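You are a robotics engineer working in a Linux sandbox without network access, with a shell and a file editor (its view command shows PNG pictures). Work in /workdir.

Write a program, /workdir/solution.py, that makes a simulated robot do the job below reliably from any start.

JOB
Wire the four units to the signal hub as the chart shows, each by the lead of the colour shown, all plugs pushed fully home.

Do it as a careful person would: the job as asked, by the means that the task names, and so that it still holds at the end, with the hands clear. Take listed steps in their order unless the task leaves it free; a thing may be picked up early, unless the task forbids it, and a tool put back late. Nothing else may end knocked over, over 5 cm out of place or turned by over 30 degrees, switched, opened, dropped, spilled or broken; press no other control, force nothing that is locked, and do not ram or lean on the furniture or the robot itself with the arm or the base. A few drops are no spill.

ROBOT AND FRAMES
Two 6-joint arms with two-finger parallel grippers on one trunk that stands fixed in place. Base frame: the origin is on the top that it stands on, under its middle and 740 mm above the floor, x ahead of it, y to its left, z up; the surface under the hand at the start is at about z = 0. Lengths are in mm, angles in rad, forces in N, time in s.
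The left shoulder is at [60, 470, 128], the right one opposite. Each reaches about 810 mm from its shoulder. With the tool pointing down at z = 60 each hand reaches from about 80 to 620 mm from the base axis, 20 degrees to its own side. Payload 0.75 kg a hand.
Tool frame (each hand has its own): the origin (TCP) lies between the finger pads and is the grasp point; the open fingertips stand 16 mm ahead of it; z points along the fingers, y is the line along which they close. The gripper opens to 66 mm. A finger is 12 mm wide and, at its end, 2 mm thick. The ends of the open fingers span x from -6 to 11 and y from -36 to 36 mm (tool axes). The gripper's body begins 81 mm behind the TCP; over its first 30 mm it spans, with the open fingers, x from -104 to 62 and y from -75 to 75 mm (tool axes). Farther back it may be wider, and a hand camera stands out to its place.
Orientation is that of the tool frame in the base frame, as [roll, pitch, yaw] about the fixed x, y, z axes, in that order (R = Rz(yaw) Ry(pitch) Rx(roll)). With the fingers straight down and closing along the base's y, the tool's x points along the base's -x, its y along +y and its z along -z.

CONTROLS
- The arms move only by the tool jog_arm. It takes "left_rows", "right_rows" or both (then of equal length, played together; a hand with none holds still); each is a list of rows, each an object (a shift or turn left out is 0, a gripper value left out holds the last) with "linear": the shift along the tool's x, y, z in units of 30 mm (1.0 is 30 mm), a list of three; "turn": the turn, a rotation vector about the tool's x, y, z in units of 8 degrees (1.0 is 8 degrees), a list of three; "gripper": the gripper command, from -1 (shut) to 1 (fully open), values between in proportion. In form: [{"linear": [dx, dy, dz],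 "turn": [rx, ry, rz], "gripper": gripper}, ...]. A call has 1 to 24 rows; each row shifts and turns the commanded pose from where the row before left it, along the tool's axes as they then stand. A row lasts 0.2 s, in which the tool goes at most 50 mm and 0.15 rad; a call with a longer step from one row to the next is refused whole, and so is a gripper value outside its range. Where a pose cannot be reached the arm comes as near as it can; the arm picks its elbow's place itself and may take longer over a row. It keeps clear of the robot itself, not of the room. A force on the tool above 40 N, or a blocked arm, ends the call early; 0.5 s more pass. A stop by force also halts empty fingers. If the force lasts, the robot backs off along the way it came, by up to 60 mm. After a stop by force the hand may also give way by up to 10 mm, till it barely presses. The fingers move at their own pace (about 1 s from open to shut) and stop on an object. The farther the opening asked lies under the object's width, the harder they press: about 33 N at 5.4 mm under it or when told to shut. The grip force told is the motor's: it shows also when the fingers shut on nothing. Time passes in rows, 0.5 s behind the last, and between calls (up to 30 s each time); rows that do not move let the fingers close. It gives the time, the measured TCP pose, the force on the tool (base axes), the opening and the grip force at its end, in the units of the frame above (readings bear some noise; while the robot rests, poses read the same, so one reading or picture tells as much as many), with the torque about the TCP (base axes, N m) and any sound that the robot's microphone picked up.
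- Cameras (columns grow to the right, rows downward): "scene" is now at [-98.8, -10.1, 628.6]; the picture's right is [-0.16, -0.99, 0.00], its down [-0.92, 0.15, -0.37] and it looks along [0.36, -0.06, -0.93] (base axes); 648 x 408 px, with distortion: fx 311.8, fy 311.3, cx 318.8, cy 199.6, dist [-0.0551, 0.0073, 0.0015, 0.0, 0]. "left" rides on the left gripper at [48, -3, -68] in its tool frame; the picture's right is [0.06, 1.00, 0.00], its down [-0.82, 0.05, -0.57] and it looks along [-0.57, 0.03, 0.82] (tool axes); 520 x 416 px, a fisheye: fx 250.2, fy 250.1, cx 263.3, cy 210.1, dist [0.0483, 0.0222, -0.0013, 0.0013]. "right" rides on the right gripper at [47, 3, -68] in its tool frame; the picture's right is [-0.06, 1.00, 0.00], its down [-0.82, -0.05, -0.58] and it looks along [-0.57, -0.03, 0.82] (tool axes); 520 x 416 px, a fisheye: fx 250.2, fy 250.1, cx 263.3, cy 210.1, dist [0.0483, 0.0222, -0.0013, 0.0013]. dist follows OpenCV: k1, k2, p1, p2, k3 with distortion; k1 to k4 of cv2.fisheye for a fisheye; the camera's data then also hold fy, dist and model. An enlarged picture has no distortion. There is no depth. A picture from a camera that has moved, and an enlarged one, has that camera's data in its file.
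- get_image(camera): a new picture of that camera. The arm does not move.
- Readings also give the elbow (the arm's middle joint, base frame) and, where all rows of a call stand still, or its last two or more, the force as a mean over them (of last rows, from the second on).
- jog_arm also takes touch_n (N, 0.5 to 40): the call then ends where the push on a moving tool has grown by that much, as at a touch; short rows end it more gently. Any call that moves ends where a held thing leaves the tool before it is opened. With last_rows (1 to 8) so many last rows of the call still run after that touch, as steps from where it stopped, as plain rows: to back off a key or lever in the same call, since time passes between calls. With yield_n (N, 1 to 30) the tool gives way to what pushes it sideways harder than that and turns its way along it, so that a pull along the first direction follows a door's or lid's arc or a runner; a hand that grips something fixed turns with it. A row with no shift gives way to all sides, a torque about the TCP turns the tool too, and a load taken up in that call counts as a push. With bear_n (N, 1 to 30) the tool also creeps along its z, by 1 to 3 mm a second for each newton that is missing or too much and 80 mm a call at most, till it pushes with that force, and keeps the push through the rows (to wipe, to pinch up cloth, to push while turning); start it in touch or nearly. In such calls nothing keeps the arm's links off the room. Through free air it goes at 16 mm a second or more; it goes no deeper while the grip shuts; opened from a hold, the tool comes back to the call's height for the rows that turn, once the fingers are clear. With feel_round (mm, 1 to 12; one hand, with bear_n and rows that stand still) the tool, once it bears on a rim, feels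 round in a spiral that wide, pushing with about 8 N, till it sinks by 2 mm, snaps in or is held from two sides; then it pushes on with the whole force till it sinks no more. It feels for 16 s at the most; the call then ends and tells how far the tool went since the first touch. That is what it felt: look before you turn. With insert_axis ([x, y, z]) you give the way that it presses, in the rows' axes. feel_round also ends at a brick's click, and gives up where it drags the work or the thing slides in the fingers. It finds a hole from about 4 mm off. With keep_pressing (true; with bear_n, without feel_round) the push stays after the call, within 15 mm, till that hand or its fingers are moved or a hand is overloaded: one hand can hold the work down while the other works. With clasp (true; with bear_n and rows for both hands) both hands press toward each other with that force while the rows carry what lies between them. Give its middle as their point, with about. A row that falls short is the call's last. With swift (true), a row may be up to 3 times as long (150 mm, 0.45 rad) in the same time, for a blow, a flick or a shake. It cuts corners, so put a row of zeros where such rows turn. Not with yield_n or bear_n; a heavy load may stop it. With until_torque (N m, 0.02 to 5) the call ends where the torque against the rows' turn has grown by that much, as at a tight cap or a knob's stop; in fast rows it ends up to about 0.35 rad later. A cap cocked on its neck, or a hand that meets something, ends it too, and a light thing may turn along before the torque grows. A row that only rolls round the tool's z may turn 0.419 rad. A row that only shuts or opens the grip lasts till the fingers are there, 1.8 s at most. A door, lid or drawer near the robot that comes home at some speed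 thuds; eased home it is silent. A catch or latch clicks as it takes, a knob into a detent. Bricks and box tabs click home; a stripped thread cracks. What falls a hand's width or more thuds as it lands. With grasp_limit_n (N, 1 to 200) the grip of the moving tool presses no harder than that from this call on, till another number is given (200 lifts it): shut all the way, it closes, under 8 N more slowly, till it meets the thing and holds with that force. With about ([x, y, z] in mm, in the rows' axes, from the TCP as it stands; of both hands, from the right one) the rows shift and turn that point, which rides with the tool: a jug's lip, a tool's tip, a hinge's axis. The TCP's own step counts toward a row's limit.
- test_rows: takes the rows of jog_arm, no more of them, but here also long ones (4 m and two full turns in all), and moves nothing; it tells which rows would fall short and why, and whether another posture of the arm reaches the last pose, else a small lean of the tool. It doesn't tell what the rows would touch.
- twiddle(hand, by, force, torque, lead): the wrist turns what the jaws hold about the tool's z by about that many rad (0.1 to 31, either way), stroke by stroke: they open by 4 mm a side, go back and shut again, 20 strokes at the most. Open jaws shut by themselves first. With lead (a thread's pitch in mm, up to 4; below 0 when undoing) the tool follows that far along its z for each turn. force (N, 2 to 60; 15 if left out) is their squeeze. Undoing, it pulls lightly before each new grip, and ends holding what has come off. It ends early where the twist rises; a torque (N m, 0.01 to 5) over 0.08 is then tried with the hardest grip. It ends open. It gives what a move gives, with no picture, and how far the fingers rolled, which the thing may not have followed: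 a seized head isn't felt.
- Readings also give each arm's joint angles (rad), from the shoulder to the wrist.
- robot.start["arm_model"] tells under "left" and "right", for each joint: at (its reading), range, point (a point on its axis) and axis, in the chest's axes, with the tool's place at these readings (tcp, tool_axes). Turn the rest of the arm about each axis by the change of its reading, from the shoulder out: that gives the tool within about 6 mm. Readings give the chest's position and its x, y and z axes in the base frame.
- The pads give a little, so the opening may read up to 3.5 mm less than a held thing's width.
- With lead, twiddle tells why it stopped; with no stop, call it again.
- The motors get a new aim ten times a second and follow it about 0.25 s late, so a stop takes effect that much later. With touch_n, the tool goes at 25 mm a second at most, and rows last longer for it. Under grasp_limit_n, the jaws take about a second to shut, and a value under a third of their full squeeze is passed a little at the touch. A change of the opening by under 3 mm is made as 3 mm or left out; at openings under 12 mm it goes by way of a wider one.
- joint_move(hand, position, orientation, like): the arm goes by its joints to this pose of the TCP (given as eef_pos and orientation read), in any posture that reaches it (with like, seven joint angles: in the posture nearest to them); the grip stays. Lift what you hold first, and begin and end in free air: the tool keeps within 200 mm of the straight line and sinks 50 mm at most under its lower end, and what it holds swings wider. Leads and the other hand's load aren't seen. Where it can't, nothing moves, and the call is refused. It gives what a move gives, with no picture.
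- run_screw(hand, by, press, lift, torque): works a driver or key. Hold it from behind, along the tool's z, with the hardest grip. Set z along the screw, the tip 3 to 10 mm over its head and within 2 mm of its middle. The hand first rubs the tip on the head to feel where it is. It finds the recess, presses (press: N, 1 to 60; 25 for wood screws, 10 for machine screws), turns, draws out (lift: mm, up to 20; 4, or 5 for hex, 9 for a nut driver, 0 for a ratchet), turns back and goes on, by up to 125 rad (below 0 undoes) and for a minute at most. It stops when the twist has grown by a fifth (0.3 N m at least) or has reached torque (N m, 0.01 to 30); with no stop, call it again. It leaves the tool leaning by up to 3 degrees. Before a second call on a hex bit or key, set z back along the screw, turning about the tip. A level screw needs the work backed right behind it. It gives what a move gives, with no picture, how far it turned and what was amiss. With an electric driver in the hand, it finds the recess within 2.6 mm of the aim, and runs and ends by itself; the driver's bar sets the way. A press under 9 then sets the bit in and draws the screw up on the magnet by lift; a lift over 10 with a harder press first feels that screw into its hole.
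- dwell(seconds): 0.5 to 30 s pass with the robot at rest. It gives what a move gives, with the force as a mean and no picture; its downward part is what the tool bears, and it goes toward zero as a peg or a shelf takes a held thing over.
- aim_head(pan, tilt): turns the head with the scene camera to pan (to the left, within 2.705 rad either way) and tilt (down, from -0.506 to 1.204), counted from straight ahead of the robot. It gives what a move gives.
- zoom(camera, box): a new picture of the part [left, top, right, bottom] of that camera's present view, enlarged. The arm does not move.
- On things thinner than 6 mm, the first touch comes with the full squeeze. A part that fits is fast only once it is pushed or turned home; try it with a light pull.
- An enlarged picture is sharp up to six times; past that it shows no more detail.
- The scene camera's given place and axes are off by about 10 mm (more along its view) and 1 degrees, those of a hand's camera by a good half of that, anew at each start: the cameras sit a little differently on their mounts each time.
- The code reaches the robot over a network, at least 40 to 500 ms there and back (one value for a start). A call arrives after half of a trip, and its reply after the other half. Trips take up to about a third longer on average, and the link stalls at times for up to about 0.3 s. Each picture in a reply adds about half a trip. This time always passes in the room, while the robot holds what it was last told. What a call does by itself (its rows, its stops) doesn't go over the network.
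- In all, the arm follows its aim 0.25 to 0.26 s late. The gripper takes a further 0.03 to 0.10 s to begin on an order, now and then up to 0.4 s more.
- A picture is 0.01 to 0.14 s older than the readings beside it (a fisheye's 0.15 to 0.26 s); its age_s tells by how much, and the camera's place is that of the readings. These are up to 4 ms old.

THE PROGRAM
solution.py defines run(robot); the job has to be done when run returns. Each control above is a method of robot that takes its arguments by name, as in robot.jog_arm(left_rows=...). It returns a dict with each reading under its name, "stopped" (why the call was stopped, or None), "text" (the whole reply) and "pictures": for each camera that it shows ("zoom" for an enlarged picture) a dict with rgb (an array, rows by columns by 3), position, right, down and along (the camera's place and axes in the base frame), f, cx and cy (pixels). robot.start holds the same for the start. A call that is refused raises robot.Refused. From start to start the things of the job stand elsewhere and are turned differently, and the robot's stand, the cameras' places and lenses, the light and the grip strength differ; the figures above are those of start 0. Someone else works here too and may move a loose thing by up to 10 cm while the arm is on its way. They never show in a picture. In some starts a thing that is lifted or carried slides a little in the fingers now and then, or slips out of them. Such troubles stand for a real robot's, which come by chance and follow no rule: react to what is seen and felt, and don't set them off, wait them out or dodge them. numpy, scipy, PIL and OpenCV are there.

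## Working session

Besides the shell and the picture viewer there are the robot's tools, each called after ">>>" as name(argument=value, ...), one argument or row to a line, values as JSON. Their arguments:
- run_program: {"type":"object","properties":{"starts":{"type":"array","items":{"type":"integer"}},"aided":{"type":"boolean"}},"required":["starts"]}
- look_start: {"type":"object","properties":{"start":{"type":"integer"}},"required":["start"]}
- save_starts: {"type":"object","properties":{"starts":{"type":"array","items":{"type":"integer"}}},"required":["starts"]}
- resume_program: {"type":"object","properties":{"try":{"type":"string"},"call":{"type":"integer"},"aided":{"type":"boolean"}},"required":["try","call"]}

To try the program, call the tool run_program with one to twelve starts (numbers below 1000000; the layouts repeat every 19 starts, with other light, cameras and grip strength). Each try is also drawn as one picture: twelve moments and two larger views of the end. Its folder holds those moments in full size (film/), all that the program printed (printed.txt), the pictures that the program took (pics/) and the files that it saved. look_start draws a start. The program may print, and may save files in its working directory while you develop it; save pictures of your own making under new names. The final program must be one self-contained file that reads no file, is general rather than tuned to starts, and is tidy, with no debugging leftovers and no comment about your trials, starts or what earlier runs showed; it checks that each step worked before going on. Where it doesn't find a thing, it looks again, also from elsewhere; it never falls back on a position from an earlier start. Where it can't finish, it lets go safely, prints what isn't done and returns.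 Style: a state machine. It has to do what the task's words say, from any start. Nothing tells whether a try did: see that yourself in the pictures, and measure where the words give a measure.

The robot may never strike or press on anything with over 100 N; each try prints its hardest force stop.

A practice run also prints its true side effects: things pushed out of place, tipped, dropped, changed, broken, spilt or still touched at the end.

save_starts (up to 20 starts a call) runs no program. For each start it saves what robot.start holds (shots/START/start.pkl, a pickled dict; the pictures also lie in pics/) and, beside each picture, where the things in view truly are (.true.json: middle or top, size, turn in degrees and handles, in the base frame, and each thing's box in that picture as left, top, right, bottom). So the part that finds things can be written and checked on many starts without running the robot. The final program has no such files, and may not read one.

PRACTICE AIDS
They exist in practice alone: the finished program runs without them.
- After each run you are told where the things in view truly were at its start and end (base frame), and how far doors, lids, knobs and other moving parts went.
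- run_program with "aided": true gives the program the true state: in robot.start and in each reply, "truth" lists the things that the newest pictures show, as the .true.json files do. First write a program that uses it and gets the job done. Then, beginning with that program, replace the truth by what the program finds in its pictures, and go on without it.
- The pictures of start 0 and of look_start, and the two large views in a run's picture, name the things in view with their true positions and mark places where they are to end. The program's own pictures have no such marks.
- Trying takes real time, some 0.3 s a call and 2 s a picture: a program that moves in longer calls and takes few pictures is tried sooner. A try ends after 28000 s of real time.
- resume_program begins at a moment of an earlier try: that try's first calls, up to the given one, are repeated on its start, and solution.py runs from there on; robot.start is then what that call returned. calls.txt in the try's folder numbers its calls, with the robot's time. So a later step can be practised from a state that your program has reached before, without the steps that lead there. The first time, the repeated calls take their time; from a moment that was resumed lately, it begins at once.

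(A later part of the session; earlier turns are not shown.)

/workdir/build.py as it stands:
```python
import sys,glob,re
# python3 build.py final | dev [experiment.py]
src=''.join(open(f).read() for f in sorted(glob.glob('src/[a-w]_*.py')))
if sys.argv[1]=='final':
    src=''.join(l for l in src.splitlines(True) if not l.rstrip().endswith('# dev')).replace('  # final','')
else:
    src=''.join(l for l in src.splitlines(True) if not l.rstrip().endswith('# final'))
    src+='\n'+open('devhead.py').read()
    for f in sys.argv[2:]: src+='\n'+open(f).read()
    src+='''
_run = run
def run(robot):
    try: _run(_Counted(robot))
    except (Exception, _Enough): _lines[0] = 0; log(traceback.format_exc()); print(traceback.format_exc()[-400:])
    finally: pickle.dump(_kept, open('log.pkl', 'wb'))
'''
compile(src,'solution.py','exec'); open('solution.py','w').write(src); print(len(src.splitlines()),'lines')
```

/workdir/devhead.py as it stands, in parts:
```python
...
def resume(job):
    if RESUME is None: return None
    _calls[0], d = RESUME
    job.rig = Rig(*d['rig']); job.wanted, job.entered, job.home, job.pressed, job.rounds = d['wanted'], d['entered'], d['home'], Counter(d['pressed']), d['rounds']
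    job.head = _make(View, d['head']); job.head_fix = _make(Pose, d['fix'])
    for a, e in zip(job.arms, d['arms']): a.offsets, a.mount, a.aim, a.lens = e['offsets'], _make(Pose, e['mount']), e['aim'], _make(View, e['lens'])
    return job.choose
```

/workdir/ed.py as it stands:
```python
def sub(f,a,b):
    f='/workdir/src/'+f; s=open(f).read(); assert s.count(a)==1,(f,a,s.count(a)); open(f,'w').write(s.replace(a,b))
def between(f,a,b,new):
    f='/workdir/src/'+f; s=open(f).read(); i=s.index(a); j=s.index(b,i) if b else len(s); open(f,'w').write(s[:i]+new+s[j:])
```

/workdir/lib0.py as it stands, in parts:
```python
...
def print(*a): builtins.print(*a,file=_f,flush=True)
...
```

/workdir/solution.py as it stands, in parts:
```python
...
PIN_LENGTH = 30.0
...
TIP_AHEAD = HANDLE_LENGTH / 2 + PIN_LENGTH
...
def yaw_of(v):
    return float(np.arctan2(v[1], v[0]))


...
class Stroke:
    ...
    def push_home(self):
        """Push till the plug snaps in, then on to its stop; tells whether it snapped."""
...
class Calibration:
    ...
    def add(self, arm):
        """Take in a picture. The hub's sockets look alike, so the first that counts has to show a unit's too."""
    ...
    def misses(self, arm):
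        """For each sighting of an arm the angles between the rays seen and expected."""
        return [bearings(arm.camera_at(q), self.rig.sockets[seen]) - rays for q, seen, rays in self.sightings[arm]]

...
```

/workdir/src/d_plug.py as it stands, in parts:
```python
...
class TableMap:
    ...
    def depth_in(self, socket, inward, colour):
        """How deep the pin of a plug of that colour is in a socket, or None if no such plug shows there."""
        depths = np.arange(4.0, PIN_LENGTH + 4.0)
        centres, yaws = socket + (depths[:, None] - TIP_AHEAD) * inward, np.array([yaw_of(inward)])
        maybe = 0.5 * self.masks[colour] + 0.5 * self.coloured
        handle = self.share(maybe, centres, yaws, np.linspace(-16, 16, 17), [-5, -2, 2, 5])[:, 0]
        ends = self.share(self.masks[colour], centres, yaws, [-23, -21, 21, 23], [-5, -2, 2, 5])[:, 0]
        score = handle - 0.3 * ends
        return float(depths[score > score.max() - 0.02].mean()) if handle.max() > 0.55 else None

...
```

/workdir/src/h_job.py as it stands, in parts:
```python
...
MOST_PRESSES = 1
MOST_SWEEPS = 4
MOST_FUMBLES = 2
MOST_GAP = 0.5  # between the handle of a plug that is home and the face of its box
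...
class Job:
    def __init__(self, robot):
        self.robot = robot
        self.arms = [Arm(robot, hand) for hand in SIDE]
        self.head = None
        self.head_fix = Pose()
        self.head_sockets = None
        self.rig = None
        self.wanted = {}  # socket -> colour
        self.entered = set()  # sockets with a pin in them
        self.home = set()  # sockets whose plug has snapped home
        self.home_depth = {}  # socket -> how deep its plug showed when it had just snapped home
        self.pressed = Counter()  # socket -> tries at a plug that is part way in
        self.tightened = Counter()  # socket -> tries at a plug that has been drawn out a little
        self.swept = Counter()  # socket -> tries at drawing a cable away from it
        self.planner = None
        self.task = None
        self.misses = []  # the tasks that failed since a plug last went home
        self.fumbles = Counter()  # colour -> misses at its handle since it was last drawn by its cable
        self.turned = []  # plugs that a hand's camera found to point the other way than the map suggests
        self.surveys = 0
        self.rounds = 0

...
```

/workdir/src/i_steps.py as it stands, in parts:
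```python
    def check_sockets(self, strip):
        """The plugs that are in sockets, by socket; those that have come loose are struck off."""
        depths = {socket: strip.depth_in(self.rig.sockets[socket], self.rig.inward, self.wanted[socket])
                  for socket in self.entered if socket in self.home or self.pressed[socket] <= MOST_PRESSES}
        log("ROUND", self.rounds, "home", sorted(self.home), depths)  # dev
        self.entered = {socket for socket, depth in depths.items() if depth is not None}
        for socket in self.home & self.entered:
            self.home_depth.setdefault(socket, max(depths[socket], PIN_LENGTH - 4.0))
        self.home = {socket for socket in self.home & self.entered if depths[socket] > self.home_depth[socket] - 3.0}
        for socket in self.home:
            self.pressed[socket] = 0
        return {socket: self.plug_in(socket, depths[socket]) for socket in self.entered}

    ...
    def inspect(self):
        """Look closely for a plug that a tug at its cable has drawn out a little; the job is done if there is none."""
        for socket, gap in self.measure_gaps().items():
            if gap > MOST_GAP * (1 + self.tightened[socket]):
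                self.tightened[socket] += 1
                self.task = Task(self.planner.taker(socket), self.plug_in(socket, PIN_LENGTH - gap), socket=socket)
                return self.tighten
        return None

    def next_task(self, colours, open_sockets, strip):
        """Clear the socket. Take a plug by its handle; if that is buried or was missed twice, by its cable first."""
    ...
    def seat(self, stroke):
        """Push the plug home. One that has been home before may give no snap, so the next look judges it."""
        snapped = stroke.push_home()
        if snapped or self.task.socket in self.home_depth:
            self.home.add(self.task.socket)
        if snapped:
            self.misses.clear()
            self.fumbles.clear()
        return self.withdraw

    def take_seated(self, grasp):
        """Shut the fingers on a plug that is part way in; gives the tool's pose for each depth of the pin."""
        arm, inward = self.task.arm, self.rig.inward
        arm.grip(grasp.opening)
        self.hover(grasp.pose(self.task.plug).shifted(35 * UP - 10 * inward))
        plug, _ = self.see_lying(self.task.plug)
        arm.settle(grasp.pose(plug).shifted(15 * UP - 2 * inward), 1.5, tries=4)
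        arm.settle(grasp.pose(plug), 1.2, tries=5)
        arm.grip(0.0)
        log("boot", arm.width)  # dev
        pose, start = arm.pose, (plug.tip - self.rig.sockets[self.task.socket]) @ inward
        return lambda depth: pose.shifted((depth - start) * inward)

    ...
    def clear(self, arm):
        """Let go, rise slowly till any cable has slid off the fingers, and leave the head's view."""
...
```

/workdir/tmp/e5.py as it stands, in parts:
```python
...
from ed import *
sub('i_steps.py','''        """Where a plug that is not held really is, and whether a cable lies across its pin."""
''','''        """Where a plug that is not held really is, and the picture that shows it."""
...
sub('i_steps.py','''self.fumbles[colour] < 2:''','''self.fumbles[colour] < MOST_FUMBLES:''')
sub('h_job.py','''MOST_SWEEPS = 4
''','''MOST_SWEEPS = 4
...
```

>>> run_program(
  starts=[141,142,143,144,145,146,147,148],
)

```text
start 141: the program ran to its end; ended at 1011 s after 761 calls; force stops 0; side effects: none; picture: runs/058_start141/film.png
truly, at the start (base frame, mm): yellow jack lead middle [192.0, -201.0, 3.0]; yellow jack plug middle [147.0, -46.0, 8.0], turned 19.0 degrees; yellow jack plug middle [190.0, -40.0, 8.0], turned 14.0 degrees; red jack lead middle [158.0, 224.0, 3.0]; red jack plug middle [167.0, 63.0, 8.0], turned -173.0 degrees; red jack plug middle [211.0, 72.0, 8.0], turned 15.0 degrees; blue jack lead middle [338.0, -159.0, 3.0]; blue jack plug middle [271.0, -17.0, 8.0], turned -158.0 degrees; blue jack plug middle [311.0, 1.0, 8.0], turned -166.0 degrees; green jack lead middle [249.0, 311.0, 3.0]; green jack plug middle [292.0, 156.0, 8.0], turned -168.0 degrees; green jack plug middle [333.0, 173.0, 8.0], turned 26.0 degrees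; wiring chart middle [602.0, 26.0, 133.0], turned -86.0 degrees
truly, at the end (base frame, mm): yellow jack lead middle [302.0, 187.0, 19.0]; yellow jack plug middle [398.0, 43.0, 34.0], turned -90.0 degrees; yellow jack plug middle [398.0, 355.0, 34.0], turned 90.0 degrees; red jack lead middle [257.0, 91.0, 13.0]; red jack plug middle [398.0, -49.0, 34.0], turned 89.0 degrees; red jack plug middle [398.0, 225.0, 34.0], turned -91.0 degrees; blue jack lead middle [329.0, -55.0, 17.0]; blue jack plug middle [398.0, -185.0, 34.0], turned 84.0 degrees; blue jack plug middle [398.0, 89.0, 34.0], turned -89.0 degrees; green jack lead middle [332.0, -131.0, 18.0]; green jack plug middle [398.0, -315.0, 34.0], turned -97.0 degrees; green jack plug middle [398.0, -3.0, 34.0], turned -90.0 degrees; output hub middle [300.0, 625.0, 25.0], turned -90.0 degrees; large bearing middle [215.0, 670.0, 5.0], turned 180.0 degrees; lobed disc middle [300.0, 726.0, 9.0], turned -73.0 degrees; three-armed cover middle [421.0, 680.0, 9.0], turned -90.0 degrees
All plugs are home.

start 142: the program ran to its end; ended at 1181 s after 836 calls; force stops 0; side effects: none; picture: runs/058_start142/film.png
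truly, at the start (base frame, mm): yellow jack lead middle [213.0, -311.0, 3.0]; yellow jack plug middle [199.0, -150.0, 8.0], turned 8.0 degrees; yellow jack plug middle [243.0, -153.0, 8.0], turned 2.0 degrees; red jack lead middle [245.0, 230.0, 3.0]; red jack plug middle [176.0, 85.0, 8.0], turned 159.0 degrees; red jack plug middle [218.0, 71.0, 8.0], turned -13.0 degrees; blue jack lead middle [313.0, -206.0, 3.0]; blue jack plug middle [247.0, -59.0, 8.0], turned -170.0 degrees; blue jack plug middle [290.0, -47.0, 8.0], turned 174.0 degrees; green jack lead middle [352.0, 228.0, 3.0]; green jack plug middle [304.0, 74.0, 8.0], turned 159.0 degrees; green jack plug middle [348.0, 67.0, 8.0], turned -6.0 degrees; wiring chart middle [600.0, 34.0, 133.0], turned -90.0 degrees
truly, at the end (base frame, mm): yellow jack lead middle [264.0, 149.0, 16.0]; yellow jack plug middle [398.0, 305.0, 34.0], turned 80.0 degrees; yellow jack plug middle [398.0, -7.0, 34.0], turned 96.0 degrees; red jack lead middle [257.0, 38.0, 14.0]; red jack plug middle [398.0, -99.0, 34.0], turned -95.0 degrees; red jack plug middle [398.0, 175.0, 34.0], turned 92.0 degrees; blue jack lead middle [355.0, -123.0, 17.0]; blue jack plug middle [398.0, 39.0, 34.0], turned -90.0 degrees; blue jack plug middle [398.0, -235.0, 34.0], turned 90.0 degrees; green jack lead middle [299.0, -187.0, 13.0]; green jack plug middle [398.0, -53.0, 34.0], turned 91.0 degrees; green jack plug middle [398.0, -365.0, 34.0], turned 91.0 degrees; output hub middle [300.0, 575.0, 25.0], turned -90.0 degrees; large bearing middle [215.0, 620.0, 5.0], turned 180.0 degrees; lobed disc middle [300.0, 676.0, 9.0], turned -73.0 degrees; three-armed cover middle [421.0, 630.0, 9.0], turned -90.0 degrees
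All plugs are home.

start 143: the program ran to its end; ended at 1407 s after 967 calls; force stops 0; side effects: none; picture: runs/058_start143/film.png
truly, at the start (base frame, mm): yellow jack lead middle [165.0, -160.0, 3.0]; yellow jack plug middle [165.0, 1.0, 8.0], turned 2.0 degrees; yellow jack plug middle [209.0, -5.0, 8.0], turned -3.0 degrees; red jack lead middle [267.0, 286.0, 5.0]; red jack plug middle [172.0, 157.0, 8.0], turned -28.0 degrees; red jack plug middle [209.0, 134.0, 8.0], turned -166.0 degrees; blue jack lead middle [316.0, -168.0, 3.0]; blue jack plug middle [262.0, -17.0, 8.0], turned -174.0 degrees; blue jack plug middle [305.0, -8.0, 8.0], turned 169.0 degrees; green jack lead middle [255.0, 245.0, 4.0]; green jack plug middle [312.0, 94.0, 8.0], turned -154.0 degrees; green jack plug middle [350.0, 117.0, 8.0], turned 27.0 degrees; wiring chart middle [616.0, 26.0, 133.0], turned -90.0 degrees
truly, at the end (base frame, mm): yellow jack lead middle [282.0, 194.0, 22.0]; yellow jack plug middle [398.0, 355.0, 34.0], turned -90.0 degrees; yellow jack plug middle [398.0, 43.0, 34.0], turned 90.0 degrees; red jack lead middle [259.0, 98.0, 16.0]; red jack plug middle [398.0, -49.0, 34.0], turned 91.0 degrees; red jack plug middle [398.0, 225.0, 34.0], turned 92.0 degrees; blue jack lead middle [257.0, -49.0, 12.0]; blue jack plug middle [398.0, 89.0, 34.0], turned 89.0 degrees; blue jack plug middle [398.0, -185.0, 34.0], turned 84.0 degrees; green jack lead middle [345.0, -151.0, 23.0]; green jack plug middle [398.0, -3.0, 34.0], turned 90.0 degrees; green jack plug middle [398.0, -315.0, 34.0], turned 91.0 degrees; output hub middle [300.0, 625.0, 25.0], turned -90.0 degrees; large bearing middle [215.0, 670.0, 5.0],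 turned 180.0 degrees; lobed disc middle [300.0, 726.0, 9.0], turned -73.0 degrees; three-armed cover middle [421.0, 680.0, 9.0], turned -90.0 degrees
All plugs are home.

start 144: the program ran to its end; ended at 1428 s after 860 calls; force stops 1, the hardest at 40 N; side effects: none; picture: runs/058_start144/film.png
truly, at the start (base frame, mm): yellow jack lead middle [155.0, -248.0, 3.0]; yellow jack plug middle [60.0, -118.0, 8.0], turned 39.0 degrees; yellow jack plug middle [99.0, -98.0, 8.0], turned 33.0 degrees; red jack lead middle [153.0, 203.0, 3.0]; red jack plug middle [79.0, 58.0, 8.0], turned 146.0 degrees; red jack plug middle [122.0, 46.0, 8.0], turned 156.0 degrees; blue jack lead middle [236.0, -165.0, 3.0]; blue jack plug middle [188.0, -12.0, 8.0], turned -176.0 degrees; blue jack plug middle [231.0, -5.0, 8.0], turned 167.0 degrees; green jack lead middle [230.0, 340.0, 3.0]; green jack plug middle [229.0, 178.0, 8.0], turned 8.0 degrees; green jack plug middle [279.0, 187.0, 8.0], turned 113.0 degrees; wiring chart middle [515.0, -20.0, 133.0], turned -91.0 degrees
truly, at the end (base frame, mm): yellow jack lead middle [196.0, 182.0, 21.0]; yellow jack plug middle [298.0, 43.0, 34.0], turned -91.0 degrees; yellow jack plug middle [298.0, 355.0, 34.0], turned -90.0 degrees; red jack lead middle [156.0, 89.0, 17.0]; red jack plug middle [298.0, -49.0, 34.0], turned -94.0 degrees; red jack plug middle [298.0, 225.0, 34.0], turned 92.0 degrees; blue jack lead middle [186.0, -47.0, 20.0]; blue jack plug middle [298.0, -185.0, 34.0], turned -81.0 degrees; blue jack plug middle [298.0, 89.0, 34.0], turned 86.0 degrees; green jack lead middle [169.0, -158.0, 16.0]; green jack plug middle [298.0, -315.0, 34.0], turned 91.0 degrees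; green jack plug middle [298.0, -3.0, 34.0], turned 91.0 degrees; output hub middle [200.0, 625.0, 25.0], turned -90.0 degrees; three-armed cover middle [321.0, 680.0, 9.0], turned -90.0 degrees
All plugs are home.

start 145: the program ran to its end; ended at 1337 s after 802 calls; force stops 0; side effects: none; picture: runs/058_start145/film.png
truly, at the start (base frame, mm): yellow jack lead middle [205.0, -271.0, 3.0]; yellow jack plug middle [142.0, -123.0, 8.0], turned 26.0 degrees; yellow jack plug middle [185.0, -112.0, 8.0], turned 21.0 degrees; red jack lead middle [153.0, 233.0, 3.0]; red jack plug middle [103.0, 80.0, 8.0], turned 166.0 degrees; red jack plug middle [147.0, 72.0, 8.0], turned -6.0 degrees; blue jack lead middle [296.0, -347.0, 3.0]; blue jack plug middle [263.0, -194.0, 8.0], turned -170.0 degrees; blue jack plug middle [306.0, -185.0, 8.0], turned -179.0 degrees; green jack lead middle [312.0, 246.0, 3.0]; green jack plug middle [249.0, 103.0, 8.0], turned 151.0 degrees; green jack plug middle [290.0, 85.0, 8.0], turned -22.0 degrees; wiring chart middle [561.0, -58.0, 133.0], turned -90.0 degrees
truly, at the end (base frame, mm): yellow jack lead middle [214.0, 145.0, 14.0]; yellow jack plug middle [348.0, 305.0, 34.0], turned -88.0 degrees; yellow jack plug middle [348.0, -7.0, 34.0], turned -87.0 degrees; red jack lead middle [298.0, 52.0, 21.0]; red jack plug middle [348.0, 175.0, 34.0], turned -90.0 degrees; red jack plug middle [348.0, -99.0, 34.0], turned 90.0 degrees; blue jack lead middle [229.0, -100.0, 14.0]; blue jack plug middle [348.0, -235.0, 34.0], turned -87.0 degrees; blue jack plug middle [348.0, 39.0, 34.0], turned -85.0 degrees; green jack lead middle [215.0, -212.0, 12.0]; green jack plug middle [348.0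, -365.0, 34.0], turned 91.0 degrees; green jack plug middle [348.0, -53.0, 34.0], turned -93.0 degrees; output hub middle [250.0, 575.0, 25.0], turned -90.0 degrees; large bearing middle [165.0, 620.0, 5.0], turned 180.0 degrees; three-armed cover middle [371.0, 630.0, 9.0], turned -90.0 degrees; lobed disc middle [250.0, 676.0, 9.0], turned -73.0 degrees
All plugs are home.

start 146: the program ran to its end; ended at 1358 s after 918 calls; force stops 1, the hardest at 45 N; side effects: none; picture: runs/058_start146/film.png
truly, at the start (base frame, mm): yellow jack lead middle [189.0, -164.0, 3.0]; yellow jack plug middle [145.0, -10.0, 8.0], turned 18.0 degrees; yellow jack plug middle [188.0, -4.0, 8.0], turned 13.0 degrees; red jack lead middle [219.0, 274.0, 3.0]; red jack plug middle [191.0, 115.0, 8.0], turned 174.0 degrees; red jack plug middle [235.0, 113.0, 8.0], turned 2.0 degrees; blue jack lead middle [329.0, -172.0, 3.0]; blue jack plug middle [247.0, -34.0, 8.0], turned -163.0 degrees; blue jack plug middle [287.0, -16.0, 8.0], turned -179.0 degrees; green jack lead middle [364.0, 316.0, 3.0]; green jack plug middle [289.0, 187.0, 8.0], turned 131.0 degrees; green jack plug middle [324.0, 159.0, 8.0], turned -37.0 degrees; wiring chart middle [615.0, -54.0, 133.0], turned -88.0 degrees
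truly, at the end (base frame, mm): yellow jack lead middle [267.0, 182.0, 17.0]; yellow jack plug middle [398.0, 355.0, 34.0], turned -89.0 degrees; yellow jack plug middle [398.0, 43.0, 34.0], turned 90.0 degrees; red jack lead middle [291.0, 109.0, 21.0]; red jack plug middle [398.0, -49.0, 34.0], turned -90.0 degrees; red jack plug middle [398.0, 225.0, 34.0], turned 91.0 degrees; blue jack lead middle [284.0, 2.0, 26.0]; blue jack plug middle [398.0, 89.0, 34.0], turned 81.0 degrees; blue jack plug middle [398.0, -185.0, 34.0], turned 84.0 degrees; green jack lead middle [268.0, -159.0, 14.0]; green jack plug middle [398.0, -315.0, 34.0], turned -92.0 degrees; green jack plug middle [398.0, -3.0, 34.0], turned 93.0 degrees; output hub middle [300.0, 625.0, 25.0], turned -90.0 degrees; large bearing middle [215.0, 670.0, 5.0], turned 180.0 degrees; three-armed cover middle [421.0, 680.0, 9.0], turned -90.0 degrees; lobed disc middle [300.0, 726.0, 9.0], turned -73.0 degrees
All plugs are home.

start 147: the program ran to its end; ended at 1097 s after 763 calls; force stops 0; side effects: none; picture: runs/058_start147/film.png
truly, at the start (base frame, mm): yellow jack lead middle [85.0, -206.0, 3.0]; yellow jack plug middle [82.0, -45.0, 8.0], turned 4.0 degrees; yellow jack plug middle [126.0, -50.0, 8.0], turned -2.0 degrees; red jack lead middle [86.0, 225.0, 3.0]; red jack plug middle [133.0, 71.0, 8.0], turned -159.0 degrees; red jack plug middle [173.0, 90.0, 8.0], turned 29.0 degrees; blue jack lead middle [190.0, -207.0, 3.0]; blue jack plug middle [169.0, -48.0, 8.0], turned 174.0 degrees; blue jack plug middle [213.0, -48.0, 8.0], turned 157.0 degrees; green jack lead middle [319.0, 179.0, 3.0]; green jack plug middle [255.0, 43.0, 8.0], turned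 138.0 degrees; green jack plug middle [292.0, 19.0, 8.0], turned -31.0 degrees; wiring chart middle [558.0, -43.0, 133.0], turned -89.0 degrees
truly, at the end (base frame, mm): yellow jack lead middle [259.0, 134.0, 20.0]; yellow jack plug middle [348.0, -7.0, 34.0], turned -91.0 degrees; yellow jack plug middle [348.0, 305.0, 34.0], turned 86.0 degrees; red jack lead middle [207.0, 39.0, 14.0]; red jack plug middle [348.0, -99.0, 34.0], turned 90.0 degrees; red jack plug middle [348.0, 175.0, 34.0], turned -138.0 degrees; blue jack lead middle [208.0, -102.0, 12.0]; blue jack plug middle [348.0, 39.0, 34.0], turned 90.0 degrees; blue jack plug middle [348.0, -235.0, 34.0], turned 87.0 degrees; green jack lead middle [243.0, -213.0, 19.0]; green jack plug middle [348.0, -365.0, 34.0], turned -90.0 degrees; green jack plug middle [348.0, -53.0, 34.0], turned 156.0 degrees; output hub middle [250.0, 575.0, 25.0], turned -90.0 degrees; large bearing middle [165.0, 620.0, 5.0], turned 180.0 degrees; three-armed cover middle [371.0, 630.0, 9.0], turned -90.0 degrees; lobed disc middle [250.0, 676.0, 9.0], turned -73.0 degrees
All plugs are home.

start 148: the program ran to its end; ended at 1069 s after 764 calls; force stops 0; side effects: none; picture: runs/058_start148/film.png
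truly, at the start (base frame, mm): yellow jack lead middle [251.0, -158.0, 3.0]; yellow jack plug middle [141.0, -41.0, 8.0], turned 154.0 degrees; yellow jack plug middle [176.0, -16.0, 8.0], turned 41.0 degrees; red jack lead middle [239.0, 288.0, 3.0]; red jack plug middle [184.0, 137.0, 8.0], turned 164.0 degrees; red jack plug middle [227.0, 127.0, 8.0], turned -8.0 degrees; blue jack lead middle [335.0, -273.0, 4.0]; blue jack plug middle [310.0, -113.0, 8.0], turned -81.0 degrees; blue jack plug middle [357.0, -114.0, 8.0], turned 173.0 degrees; green jack lead middle [362.0, 299.0, 27.0]; green jack plug middle [289.0, 162.0, 7.0], turned 160.0 degrees; green jack plug middle [332.0, 148.0, 8.0], turned -15.0 degrees; wiring chart middle [600.0, 12.0, 133.0], turned -93.0 degrees
truly, at the end (base frame, mm): yellow jack lead middle [293.0, 198.0, 15.0]; yellow jack plug middle [398.0, 43.0, 34.0], turned 84.0 degrees; yellow jack plug middle [398.0, 355.0, 34.0], turned -122.0 degrees; red jack lead middle [257.0, 92.0, 14.0]; red jack plug middle [398.0, -49.0, 34.0], turned -92.0 degrees; red jack plug middle [398.0, 225.0, 34.0], turned -91.0 degrees; blue jack lead middle [274.0, -48.0, 15.0]; blue jack plug middle [398.0, -185.0, 34.0], turned -86.0 degrees; blue jack plug middle [398.0, 89.0, 34.0], turned -88.0 degrees; green jack lead middle [261.0, -158.0, 13.0]; green jack plug middle [398.0, -315.0, 34.0], turned 91.0 degrees; green jack plug middle [398.0, -3.0, 34.0], turned 90.0 degrees; output hub middle [300.0, 625.0, 25.0], turned -90.0 degrees; large bearing middle [215.0, 670.0, 5.0], turned 180.0 degrees; lobed disc middle [300.0, 726.0, 9.0], turned -73.0 degrees; three-armed cover middle [421.0, 680.0, 9.0], turned -90.0 degrees
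All plugs are home.
```

```bash
cd /workdir; for d in runs/058_*; do echo $d; grep -E "FAULT|GAPS|STATE (tighten|press|unplug)|SWEEP . True" $d/out.txt | cut -c1-110 | tr '\n' ';'; echo; grep ROUND $d/out.txt | tail -1 | cut -d'{' -f2; done; python3 summ.py 058
```

```text
runs/058_start141
[316] FAULT pulled 16.0 -1.66;[389] FAULT pulled 16.0 -7.49;[518] FAULT pulled 16.0 -3.94;[666] GAPS [-0.54, -0.56, -0.45, -0.53, 6.78, 3.41, -0.46, 1.19];[666] STATE tighten;[696] GAPS [-0.54, -0.55, -0.45, -0.51, 6.78, -0.54, -0.45, 1.18];[696] STATE tighten;[727] GAPS [-0.54, -0.55, -0.44, -0.51, -0.53, -0.54, -0.45, 1.18];[727] STATE tighten;[755] GAPS [-0.54, -0.55, -0.44, -0.52, -0.52, -0.55, -0.45, -0.28];
0: 32.0, 1: 33.0, 2: 32.5, 3: 33.0, 4: 32.5, 5: 32.5, 6: 32.0, 7: 32.5}
runs/058_start142
[686] FAULT pulled 12.0 -0.7;[755] FAULT pulled 13.0 -3.67;[770] GAPS [0.15, -0.52, -0.66, 2.98, -0.34, -0.68, -0.75, -0.55];[770] STATE tighten;[802] GAPS [0.16, -0.52, -0.66, -0.87, -0.34, -0.67, -0.75, -0.55];[802] STATE tighten;[830] GAPS [-0.23, -0.52, -0.66, -0.85, -0.34, -0.68, -0.75, -0.55];
0: 32.0, 1: 33.0, 2: 32.5, 3: 32.5, 4: 32.5, 5: 32.5, 6: 32.0, 7: 32.0}
runs/058_start143
[154] FAULT pulled 12.0 -0.89;[591] FAULT pulled 12.0 -0.3;[885] FAULT pulled 16.0 -3.4;[900] GAPS [-0.7, -0.31, -0.53, 2.83, -0.59, -0.56, 0.47, -0.48];[900] STATE tighten;[932] GAPS [-0.69, -0.32, -0.53, -0.59, -0.59, -0.56, 0.47, -0.47];[932] STATE tighten;[961] GAPS [-0.69, -0.31, -0.53, -0.59, -0.58, -0.57, -0.18, -0.47];
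0: 32.0, 1: 33.0, 2: 32.5, 3: 32.5, 4: 33.0, 5: 32.5, 6: 32.0, 7: 32.0}
runs/058_start144
[149] FAULT pulled 13.0 -1.8;[211] FAULT pulled 16.0 -6.3;[594] FAULT pulled 13.0 -1.91;[766] GAPS [-0.67, -0.63, 6.23, -0.8, -0.65, 0.93, 1.32, -0.56];[766] STATE tighten;[798] GAPS [-0.67, -0.63, 6.23, -0.8, -0.64, -0.57, 1.32, -0.56];[798] STATE tighten;[826] GAPS [-0.67, -0.62, -0.33, -0.79, -0.65, -0.58, 1.32, -0.56];[826] STATE tighten;[854] GAPS [-0.67, -0.62, -0.34, -0.79, -0.64, -0.57, -0.39, -0.56];
0: 32.5, 1: 32.5, 2: 33.0, 3: 32.5, 4: 32.5, 5: 32.0, 6: 32.0, 7: 32.0}
runs/058_start145
[237] FAULT pulled 16.0 -3.37;[660] FAULT pulled 12.0 -2.58;[739] GAPS [-0.62, 1.93, 2.52, -0.61, -0.67, -0.81, -0.44, -0.65];[739] STATE tighten;[767] GAPS [-0.62, 1.93, -0.59, -0.6, -0.68, -0.8, -0.44, -0.65];[767] STATE tighten;[796] GAPS [-0.62, -0.56, -0.59, -0.6, -0.67, -0.8, -0.44, -0.65];
0: 32.0, 1: 32.5, 2: 32.5, 3: 32.5, 4: 32.5, 5: 32.5, 6: 32.0, 7: 32.5}
runs/058_start146
[140] FAULT pulled 14.0 -2.07;[419] FAULT pulled 16.0 -3.56;[571] FAULT pulled 14.0 -3.51;[824] GAPS [-0.51, -0.59, -0.16, -0.65, 3.23, 2.79, 2.23, -0.4];[824] STATE tighten;[854] GAPS [-0.51, -0.59, -0.16, -0.65, 3.23, -0.63, 2.22, -0.4];[854] STATE tighten;[884] GAPS [-0.51, -0.58, -0.16, -0.65, -0.51, -0.62, 2.22, -0.4];[884] STATE tighten;[912] GAPS [-0.51, -0.59, -0.14, -0.65, -0.5, -0.63, -0.43, -0.4];
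0: 32.0, 1: 32.5, 2: 32.5, 3: 32.5, 4: 32.5, 5: 32.5, 6: 32.0, 7: 32.0}
runs/058_start147
[321] FAULT pulled 16.0 -2.73;[587] FAULT pulled 14.0 -2.0;[656] FAULT pulled 12.0 -2.0;[671] GAPS [1.47, -0.63, -0.55, 1.26, -0.54, -0.53, 2.26, -0.63];[671] STATE tighten;[701] GAPS [1.47, -0.63, -0.54, -0.58, -0.55, -0.53, 2.25, -0.63];[701] STATE tighten;[729] GAPS [-0.37, -0.63, -0.54, -0.57, -0.55, -0.53, 2.26, -0.63];[729] STATE tighten;[757] GAPS [-0.37, -0.63, -0.54, -0.57, -0.54, -0.53, -0.42, -0.63];
0: 33.0, 1: 32.5, 2: 32.5, 3: 32.5, 4: 33.0, 5: 32.5, 6: 32.0, 7: 32.5}
runs/058_start148
[150] FAULT pulled 12.0 -0.1;[252] FAULT pulled 13.0 -2.25;[348] FAULT pulled 16.0 -1.87;[701] GAPS [-0.73, -0.43, 1.53, -0.82, -0.58, -0.57, -0.33, 1.59];[701] STATE tighten;[730] GAPS [-0.73, -0.43, -0.56, -0.82, -0.58, -0.57, -0.33, 1.58];[730] STATE tighten;[758] GAPS [-0.73, -0.43, -0.56, -0.82, -0.58, -0.57, -0.33, -0.45];
0: 32.5, 1: 32.5, 2: 32.5, 3: 33.0, 4: 32.5, 5: 32.5, 6: 32.5, 7: 32.5}
start141 All plugs are home. 
    | Rblu>6 e0 snap 14 | Rblu>N | Lblu>0 e0 snap 14 | Lgre>N | Rgre>7 e0 snap 14 | Rgre>2 e0 snap 20 | Lred>5 e0 snap 17 | Rred>3(22,13,30,0) e1 snap 17 | Lyel>4(12,-13,-15,0) e1 snap 14 | Lyel>1(22,13,15,0) e0 snap 17 18 18 18
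start142 All plugs are home. 
    | Lgre>N | Rgre>7(22,13,15,0) e0 snap 14 | Rgre>N(24,-8,0,-55) | Rgre>2 e0 snap 17 | Rblu>N(22,0,0,11) <<275:a cable rides on plug>> | Rblu>N(24,0,0,-55) | Rblu>6 e0 snap 14 | Rblu>N <<371:a cable lies on plug>> | Rblu>N(24,0,0,-55) | Lblu>0 e0 snap 14 | Lred>5 e0 snap 14 | Lred>N | Rred>3 e0 snap 14 | Ryel>N | Lyel>4 e0 snap 14 | Lyel>1 e1 snap 17 18 18
start143 All plugs are home. 
    | Rblu>6 e2 snap 17 | Rblu>N | Lblu>0 e2 snap 17 | Lgre>N | Rgre>7 e0 snap 17 | Lgre>2(22,0,-15,-12) <<357:green plug does not show where>> | Lgre>2(22,0,0,-12) <<371:green plug does not show where>> | Rgre>N(24,0,0,-55) <<389:fingers are 0.0 mm apart and d>> | Rgre>2(22,0,-30,0) <<405:a cable lies on plug>> | Lgre>N(10,0,0,-55) <<424:fingers are 0.0 mm apart and d>> | Rgre>2(22,0,0,-12) <<441:a cable lies on plug>> | Lgre>N(24,0,0,-55) | Rgre>2 e0 snap 17 | Lred>5(22,0,0,-7) e0 snap 17 | Lred>N | Rred>3 e0 snap 17 | Lyel>4(22,0,30,0) <<705:fingers are 0.0 mm apart and d>> | Lyel>4(22,0,30,0) <<727:fingers are 0.0 mm apart and d>> | Ryel>N(24,0,0,-55) | Lyel>4 e2 snap 17 | Lyel>1 e1 snap 17 18 18
start144 All plugs are home. 
    | Rblu>6 e0 snap 17 | Lblu>0(12,-13,-15,0) e0 snap 17 | Lgre>N(22,0,15,0) | Rgre>7 e0 snap 20 | Lgre>N(24,0,0,-55) <328:40N> <<329:left arm was held up on its wa>> | Lgre>2 <<345:a cable lies on plug>> | Rgre>N(24,0,0,-55) | Lgre>2 e1 snap 17 | Lred>5 e0 snap 14 | Lred>N | Rred>3 e0 snap 17 | Ryel>N | Lyel>4 e0 snap 17 | Lyel>1 e1 snap 17 18 18 18
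start145 All plugs are home. 
    | Rblu>6(22,0,-15,0) e0 snap 14 | Rblu>N(12,-13,15,0) | Lblu>0 e1 snap 17 | Lgre>N | Rgre>7 e0 snap 14 | Rgre>2 e0 snap 14 | Ryel>N(22,0,0,-12) | Lyel>4 e0 snap 14 | Lyel>1 e0 snap 17 | Rred>N(12,-13,-30,-7) <<562:red plug does not show where i>> | Rred>N(12,-13,-30,0) | Lred>5 e0 snap 14 | Rred>3 e1 snap 14 18 18
start146 All plugs are home. 
    | Rblu>6 e0 snap 14 | Rblu>N | Lblu>0 e0 snap 17 | Lgre>N | Rgre>7 e0 snap 17 | Lgre>2(22,0,0,-12) <<343:held plug cannot be made out>> | Lgre>2 e4 snap 17 | Lred>5 e0 snap 14 | Lred>N | Rred>3 e0 snap 17 | Ryel>N | Lyel>4 e0 snap 14 | Lyel>1 <<686:a cable rides on plug>> | Lyel>N(24,0,0,-55) <712:40N> | Lyel>1(22,0,15,5) <<726:a cable lies on plug>> | Lyel>N(24,0,0,-55) | Lyel>1 e1 snap 17 18 18 18
start147 All plugs are home. 
    | Rgre>7(12,-13,-30,0) e0 snap 14 | Rgre>2(32,13,0,-12) <<177:held plug cannot be made out>> | Rgre>2 e1 snap 20 | Rblu>6 e0 snap 17 | Rblu>N | Lblu>0 e0 snap 17 | Lred>5 e0 snap 14 | Rred>3(22,13,15,0) e0 snap 17 | Lyel>4(12,0,-15,5) e0 snap 14 | Lyel>1 e0 snap 17 18 18 18
start148 All plugs are home. 
    | Rblu>6 e0 snap 14 | Rblu>N(22,-13,-15,0) | Lblu>0 e1 snap 20 | Lgre>N | Rgre>7 e2 snap 14 | Lgre>2 e0 snap 17 | Lred>5 e0 snap 17 | Lred>N | Rred>3(12,0,0,0) e0 snap 17 | Lyel>4(12,0,0,0) e1 snap 17 | Lyel>1(22,0,0,-12) e0 snap 23 18 18
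```

```bash
cd /workdir; python3 - <<'E'
import glob,re,collections
for d in sorted(glob.glob('runs/058_*')):
    S=collections.defaultdict(list)
    for l in open(d+'/out.txt'):
        if 'ROUND' in l:
            for k,v in eval(l[l.index('{'):]).items(): S[k].append(v)
    print(d[-3:],' '.join('%d:%.1f-%.1f'%(k,min(v),max(v)) for k,v in sorted(S.items())))
E
awk -F'[][]' '$2>=700 && $2<=716' runs/058_start146/out.txt | grep -v "fit \|option\|plugs" | cut -c1-330
```

```text
141 0:32.0-32.5 1:33.0-33.0 2:26.0-32.5 3:30.5-33.0 4:32.5-32.5 5:32.5-32.5 6:32.0-32.5 7:31.0-32.5
142 0:32.0-32.0 1:30.5-33.0 2:32.0-33.0 3:32.5-32.5 4:32.5-32.5 5:32.5-32.5 6:32.0-32.5 7:32.0-32.0
143 0:32.0-32.5 1:31.5-33.0 2:32.5-32.5 3:32.5-33.0 4:33.0-33.0 5:32.5-32.5 6:31.0-32.0 7:32.0-32.0
144 0:26.0-32.5 1:32.5-32.5 2:33.0-33.0 3:31.0-32.5 4:32.5-32.5 5:32.0-32.0 6:30.0-32.0 7:32.0-32.0
145 0:29.5-32.0 1:32.0-32.5 2:32.5-32.5 3:32.5-32.5 4:32.5-33.0 5:30.5-32.5 6:32.0-32.0 7:32.5-32.5
146 0:32.0-32.0 1:32.5-32.5 2:28.5-32.5 3:29.0-32.5 4:32.5-32.5 5:32.5-32.5 6:30.0-32.0 7:32.0-32.5
147 0:32.5-33.0 1:32.0-33.0 2:32.5-33.0 3:32.5-32.5 4:31.5-33.0 5:32.5-32.5 6:30.0-32.0 7:32.0-32.5
148 0:31.0-32.5 1:32.5-32.5 2:32.5-32.5 3:32.5-33.0 4:32.5-32.5 5:32.5-32.5 6:32.0-32.5 7:31.0-32.5
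[702] settle 4 [ 1.1 -0.3  1.5]
[703] grip 2.9 True
[705] STATE lay_down
[709] settle 3 [-0.5 -5.6  3.2]
[712]    REPLY stopped in row 1 (left hand): the force on the tool passed its limit at 45 N (the readings are from after the stop); the commanded pose is now the measured one ['stopped in row 1 (left hand): the force on the tool passed its limit at 45 N (the readings are from after the stop); the commanded pose is now the measur
[712] settle 2 [ 2.4 -4.6  2.7]
[712] STATE withdraw
```

```bash
cd /workdir; python3 - <<'E'
from ed import *
sub('d_plug.py','''        centres, yaws = socket + (depths[:, None] - TIP_AHEAD) * inward, np.array([yaw_of(inward)])
''','''        aslant = 2.5  # seen from behind, a handle reaches that much farther ahead on the map
        centres, yaws = socket + (depths[:, None] + aslant - TIP_AHEAD) * inward, np.array([yaw_of(inward)])
''')
sub('h_job.py','''        self.home = set()  # sockets whose plug has snapped home
        self.home_depth = {}  # socket -> how deep its plug showed when it had just snapped home
''','''        self.latched = set()  # sockets whose plug has snapped in
        self.home = set()  # the same, unless it has been drawn out again
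''')
sub('h_job.py','''MOST_SWEEPS = 4
''','''MOST_TIGHTENINGS = 3
MOST_SWEEPS = 4
''')
sub('i_steps.py','''        for socket in self.home & self.entered:
            self.home_depth.setdefault(socket, max(depths[socket], PIN_LENGTH - 4.0))
        self.home = {socket for socket in self.home & self.entered if depths[socket] > self.home_depth[socket] - 3.0}
''','''        self.latched &= self.entered
        self.home = {socket for socket in self.home & self.entered if depths[socket] > PIN_LENGTH - 5.0}
''')
sub('i_steps.py','''                self.tightened[socket] += 1
''','''                self.tightened[socket] += 1
                if self.tightened[socket] > MOST_TIGHTENINGS:
                    self.latched.discard(socket)
                    self.home.discard(socket)
                    return self.choose
''')
between('i_steps.py','''        """Push the plug home. One''','''    def take_seated''','''        """Push the plug home. One that is latched already gives no snap, so the next look judges it."""
        socket = self.task.socket
        if stroke.push_home():
            self.latched.add(socket)
            self.tightened[socket] = 0
            self.misses.clear()
            self.fumbles.clear()
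        if socket in self.latched:
            self.home.add(socket)
        return self.withdraw

''')
E
sed -i 's/job.head = _make(View/job.latched = set(job.home); job.head = _make(View/' devhead.py
sed -n '/def seat/,/def take_seated/p' src/i_steps.py; grep -n home_depth src/*; python3 build.py final; awk 'length>120' solution.py; python3 -m pyflakes solution.py 2>&1 | head; cat src/c_rig.py
```

```text
    def seat(self, stroke):
        """Push the plug home. One that is latched already gives no snap, so the next look judges it."""
        socket = self.task.socket
        if stroke.push_home():
            self.latched.add(socket)
            self.tightened[socket] = 0
            self.misses.clear()
            self.fumbles.clear()
        if socket in self.latched:
            self.home.add(socket)
        return self.withdraw

    def take_seated(self, grasp):
1878 lines
    best, second, *_ = sorted(itertools.permutations(range(len(offered))), key=lambda order: -likeness[:, order].trace())
python3.13: No module named pyflakes

# ---------------------------------------------------------------- seeing the rig and the chart

def disc(radius):
    size = 2 * max(int(round(radius)), 1) + 1
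    return cv2.getStructuringElement(cv2.MORPH_ELLIPSE, (size, size))


def smooth(rgb, sigma=0.8):
    return cv2.GaussianBlur(rgb.astype(np.float32), (0, 0), sigma)


def darkness(rgb, reach):
    """How much darker than its surroundings each pixel is (0 to 1), for marks up to `reach` pixels wide."""
    value = smooth(rgb, 0.7).max(2)
    size = int(reach) | 1
    ground = cv2.morphologyEx(cv2.GaussianBlur(value, (0, 0), 1.0), cv2.MORPH_CLOSE, np.ones((size, size)))
    return np.clip(1.0 - value / np.maximum(ground, 1.0), 0.0, 1.0)


def colour_mask(rgb, colour):
    hsv = cv2.cvtColor(smooth(rgb), cv2.COLOR_RGB2HSV)
    off = np.abs((hsv[..., 0] - HUES[colour] + 180) % 360 - 180)
    return (off < (22 if colour in ("red", "yellow") else 38)) & (hsv[..., 1] > 0.5) & (hsv[..., 1] * hsv[..., 2] > 16)


def balanced(rgb):
    """The picture without its colour cast: its pale parts are made one standard grey."""
    colours = smooth(rgb)
    few = colours[::4, ::4].reshape(-1, 3)
    pale = few[(np.ptp(few, axis=1) < 0.4 * few.max(1)) & (few.min(1) > 0.5 * np.percentile(few.min(1), 95))]
    white = np.median(pale, axis=0) if len(pale) else np.ones(3, np.float32)
    return colours * (130.0 / white)


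def tint(colours, colour):
    """How much of one lead's colour each pixel has."""
    red, green, blue = np.moveaxis(colours, -1, 0)
    if colour == "yellow":
        return np.minimum(np.minimum(red, green) - blue, 3 * np.minimum(1.2 * red - green, green - 0.5 * red))
    own, others = {"red": (red, (1.5 * green - 0.5 * blue, blue)), "green": (green, (red, blue)),
                   "blue": (blue, (red, 0.5 * (red + green)))}[colour]
    return own - np.maximum(*others)


def vividness(colours, wanted):
    """How purely each pixel has one of some leads' colours (0 to 1). Yellow counts less, as shadows are yellowish."""
    tints = [tint(colours, colour) * (0.65 if colour == "yellow" else 1.0) for colour in wanted]
    return np.max(tints, axis=0) / (colours.max(-1) + 30.0)


def dark_spots(rgb, smallest, largest):
    """Solid dark ovals on a pale ground, as (pixel, long diameter, short diameter)."""
    dark = darkness(rgb, 1.6 * largest + 3)
    colours = smooth(rgb)
    count, labels, stats, _ = cv2.connectedComponentsWithStats((dark > 0.42).astype(np.uint8))
    spots = []
    for i in range(1, count):
        x, y, w, h, area = stats[i]
        if area < 6 or max(w, h) > 1.3 * largest or min(x, y) < 3:
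            continue
        if x + w > rgb.shape[1] - 3 or y + h > rgb.shape[0] - 3:
            continue
        window = np.s_[y - 3:y + h + 3, x - 3:x + w + 3]
        blob = (labels[window] == i).astype(np.uint8)
        moments = cv2.moments(blob, True)
        spread = np.array([[moments["mu20"], moments["mu11"]], [moments["mu11"], moments["mu02"]]]) / area
        short, long = 4 * np.sqrt(np.linalg.eigvalsh(spread) + 1 / 12)
        fill = area / (np.pi * short * long / 4)
        rim = colours[window][(cv2.dilate(blob, disc(3)) > 0) & (cv2.dilate(blob, disc(1)) == 0)]
        tint = np.percentile(np.ptp(rim, axis=1) / (rim.max(1) + 1), 90)
        if smallest <= long <= largest and short > 0.3 * long and fill > 0.93 and tint < 0.42:
            near = cv2.dilate(blob, disc(1)) * np.clip(dark[window] - 0.15, 0, None)
            weighted = cv2.moments(near.astype(np.float32))
            pixel = np.array([weighted["m10"], weighted["m01"]]) / weighted["m00"] + [x - 3, y - 3]
            spots.append((pixel, long, short))
    return spots


def socket_candidates(view):
    """Places of the socket-like spots in a picture taken from above."""
    level = [0.0, 0.0, SOCKET_HEIGHT]
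    size = 2 * SOCKET_RADIUS * view.scale(view.on_plane(view.size / 2, level)[0])
    found = []
    for pixel, long, _ in dark_spots(view.rgb, 0.6 * size, 1.7 * size):
        place = view.on_plane(pixel, level)[0]
        if 0.75 < long / view.scale(place) / (2 * SOCKET_RADIUS) < 1.4:
            found.append(place)
    return found


def pick_sockets(candidates):
    """The hub's four sockets and the four units' in line with them, each from left to right, or None."""
    spots = []
    for place in candidates:
        if all(np.linalg.norm(place - other) > 4 for other in spots):
            spots.append(place)
    spots = np.array(sorted(spots, key=lambda s: -s[1])).reshape(-1, 3)
    for first, last in itertools.combinations(spots, 2):
        if abs(np.linalg.norm(last - first) / (3 * HUB_PITCH) - 1) > 0.08:
            continue
        gaps = np.linalg.norm(spots[None] - np.linspace(first, last, 4)[:, None], axis=2)
        if gaps.min(1).max() > 2.5:
            continue
        along = unit(last - first)
        offset = spots - (first + last) / 2
        aside = np.abs(offset @ np.cross(along, UP))
        in_line = (np.abs(offset @ along) > 2.5 * HUB_PITCH) & (aside < 25)
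        if in_line.sum() >= 4:
            nearest = np.argsort(np.where(in_line, aside, np.inf))[:4]
            return spots[gaps.argmin(1)], spots[np.sort(nearest)]
    return None


def lettering(dark):
    """The ink of one line of print, cut to its bounds and brought to a standard size; blank if there is none."""
    columns = np.flatnonzero((dark > 0.4).any(0))
    rows = np.flatnonzero((dark > 0.4).any(1))
    if len(columns) < 4 or len(rows) < 4:
        return np.zeros(96 * 24)
    cut = dark[rows[0]:rows[-1] + 1, columns[0]:columns[-1] + 1]
    ink = cv2.GaussianBlur(cv2.resize(cut, (96, 24), interpolation=cv2.INTER_AREA), (0, 0), 1.0)
    return unit((ink - ink.mean()).ravel())


def socket_label(view, place, inward, half_width):
    """The print over a socket."""
    right = np.cross(inward, UP)
    step = 0.25
    rows, columns = int(23 / step), int(2 * half_width / step)
    image, _ = view.flatten(place - right * half_width + UP * 29, right * step, -UP * step, (rows, columns))
    dark = darkness(image, 6 / step)
    _, words = cv2.connectedComponents(cv2.dilate((dark > 0.4).astype(np.uint8), np.ones((5, int(4 / step)))))
    middle = words[rows // 3:-rows // 3, columns // 3:-columns // 3]
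    return lettering(dark * (words == 1 + np.bincount(middle.ravel(), minlength=2)[1:].argmax()))


def level_bars(mask):
    """The two ends (left, right) of each long, level blob, in pixels."""
    count, labels, stats, _ = cv2.connectedComponentsWithStats(mask.astype(np.uint8))
    bars = []
    for blob in (i for i in range(1, count) if stats[i, 2] > max(3 * stats[i, 3], 25)):
        rows, columns = np.nonzero(labels == blob)
        ends = np.array([columns.min(), columns.max()], float)
        bars.append(np.c_[ends, np.polyval(np.polyfit(columns, rows, 1), ends)])
    return bars


def chart_lines(rgb):
    """The chart's lines by colour, from the top down: of all coloured bars, those stacked most evenly; or None."""
    def unevenness(lines):
        ends = np.array(list(lines.values()))
        return np.abs(np.diff(ends, 2, axis=0)).max() / np.diff(ends[..., 0]).min()

    colours = balanced(rgb)
    choices = itertools.product(*(level_bars(colour_mask(colours, colour)) for colour in HUES))
    stacks = (dict(sorted(zip(HUES, bars), key=lambda line: line[1][:, 1].sum())) for bars in choices)
    return min(stacks, key=unevenness, default=None)


def chart_words(rgb):
    """For each colour the unit's name left of its line and the socket's letter right of it, or None."""
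    lines = chart_lines(rgb)
    if lines is None:
        return None
    length, pitch, room = 300, 110, 260
    square = [[x, pitch * (row + 1)] for row in range(len(lines)) for x in (room, room + length)]
    warp, _ = cv2.findHomography(np.vstack(list(lines.values())), np.array(square, float))
    if warp is None:
        return None
    sheet = cv2.warpPerspective(rgb, warp, (length + 2 * room, pitch * 5), borderMode=cv2.BORDER_REPLICATE)
    dark = darkness(sheet, 25)
    _, labels, stats, middles = cv2.connectedComponentsWithStats((dark > 0.4).astype(np.uint8))
    glyph = (stats[:, 3] > 0.2 * pitch) & (stats[:, 3] < 0.6 * pitch) & (stats[:, 4] > 0.25 * stats[:, 2] * stats[:, 3])
    words = {}
    for row, colour in enumerate(lines):
        level = glyph & (np.abs(middles[:, 1] - pitch * (row + 0.85)) < 0.3 * pitch)
        name = np.flatnonzero(level & (middles[:, 0] < room - 10) & (middles[:, 0] > 0.12 * room))
        port = np.flatnonzero(level & (middles[:, 0] > room + length + 10) & (middles[:, 0] < length + 1.88 * room))
        if len(name) == 0 or len(port) < 2:
            return None
        letter = [port[np.argmax(middles[port, 0])]]
        words[colour] = [lettering(dark * cv2.dilate(np.isin(labels, part).astype(np.uint8), disc(2)))
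                         for part in (name, letter)]
    return words


def match_print(wanted, offered):
    """For each wanted print the index of the offered one that reads the same, or None if that is in doubt."""
    likeness = np.array(wanted) @ np.array(offered).T
    best, second, *_ = sorted(itertools.permutations(range(len(offered))), key=lambda order: -likeness[:, order].trace())
    lead = likeness[:, best].trace() - likeness[:, second].trace()
    return best if lead > 0.25 and np.sort(likeness[:, best].diagonal())[1] > 0.6 else None
```

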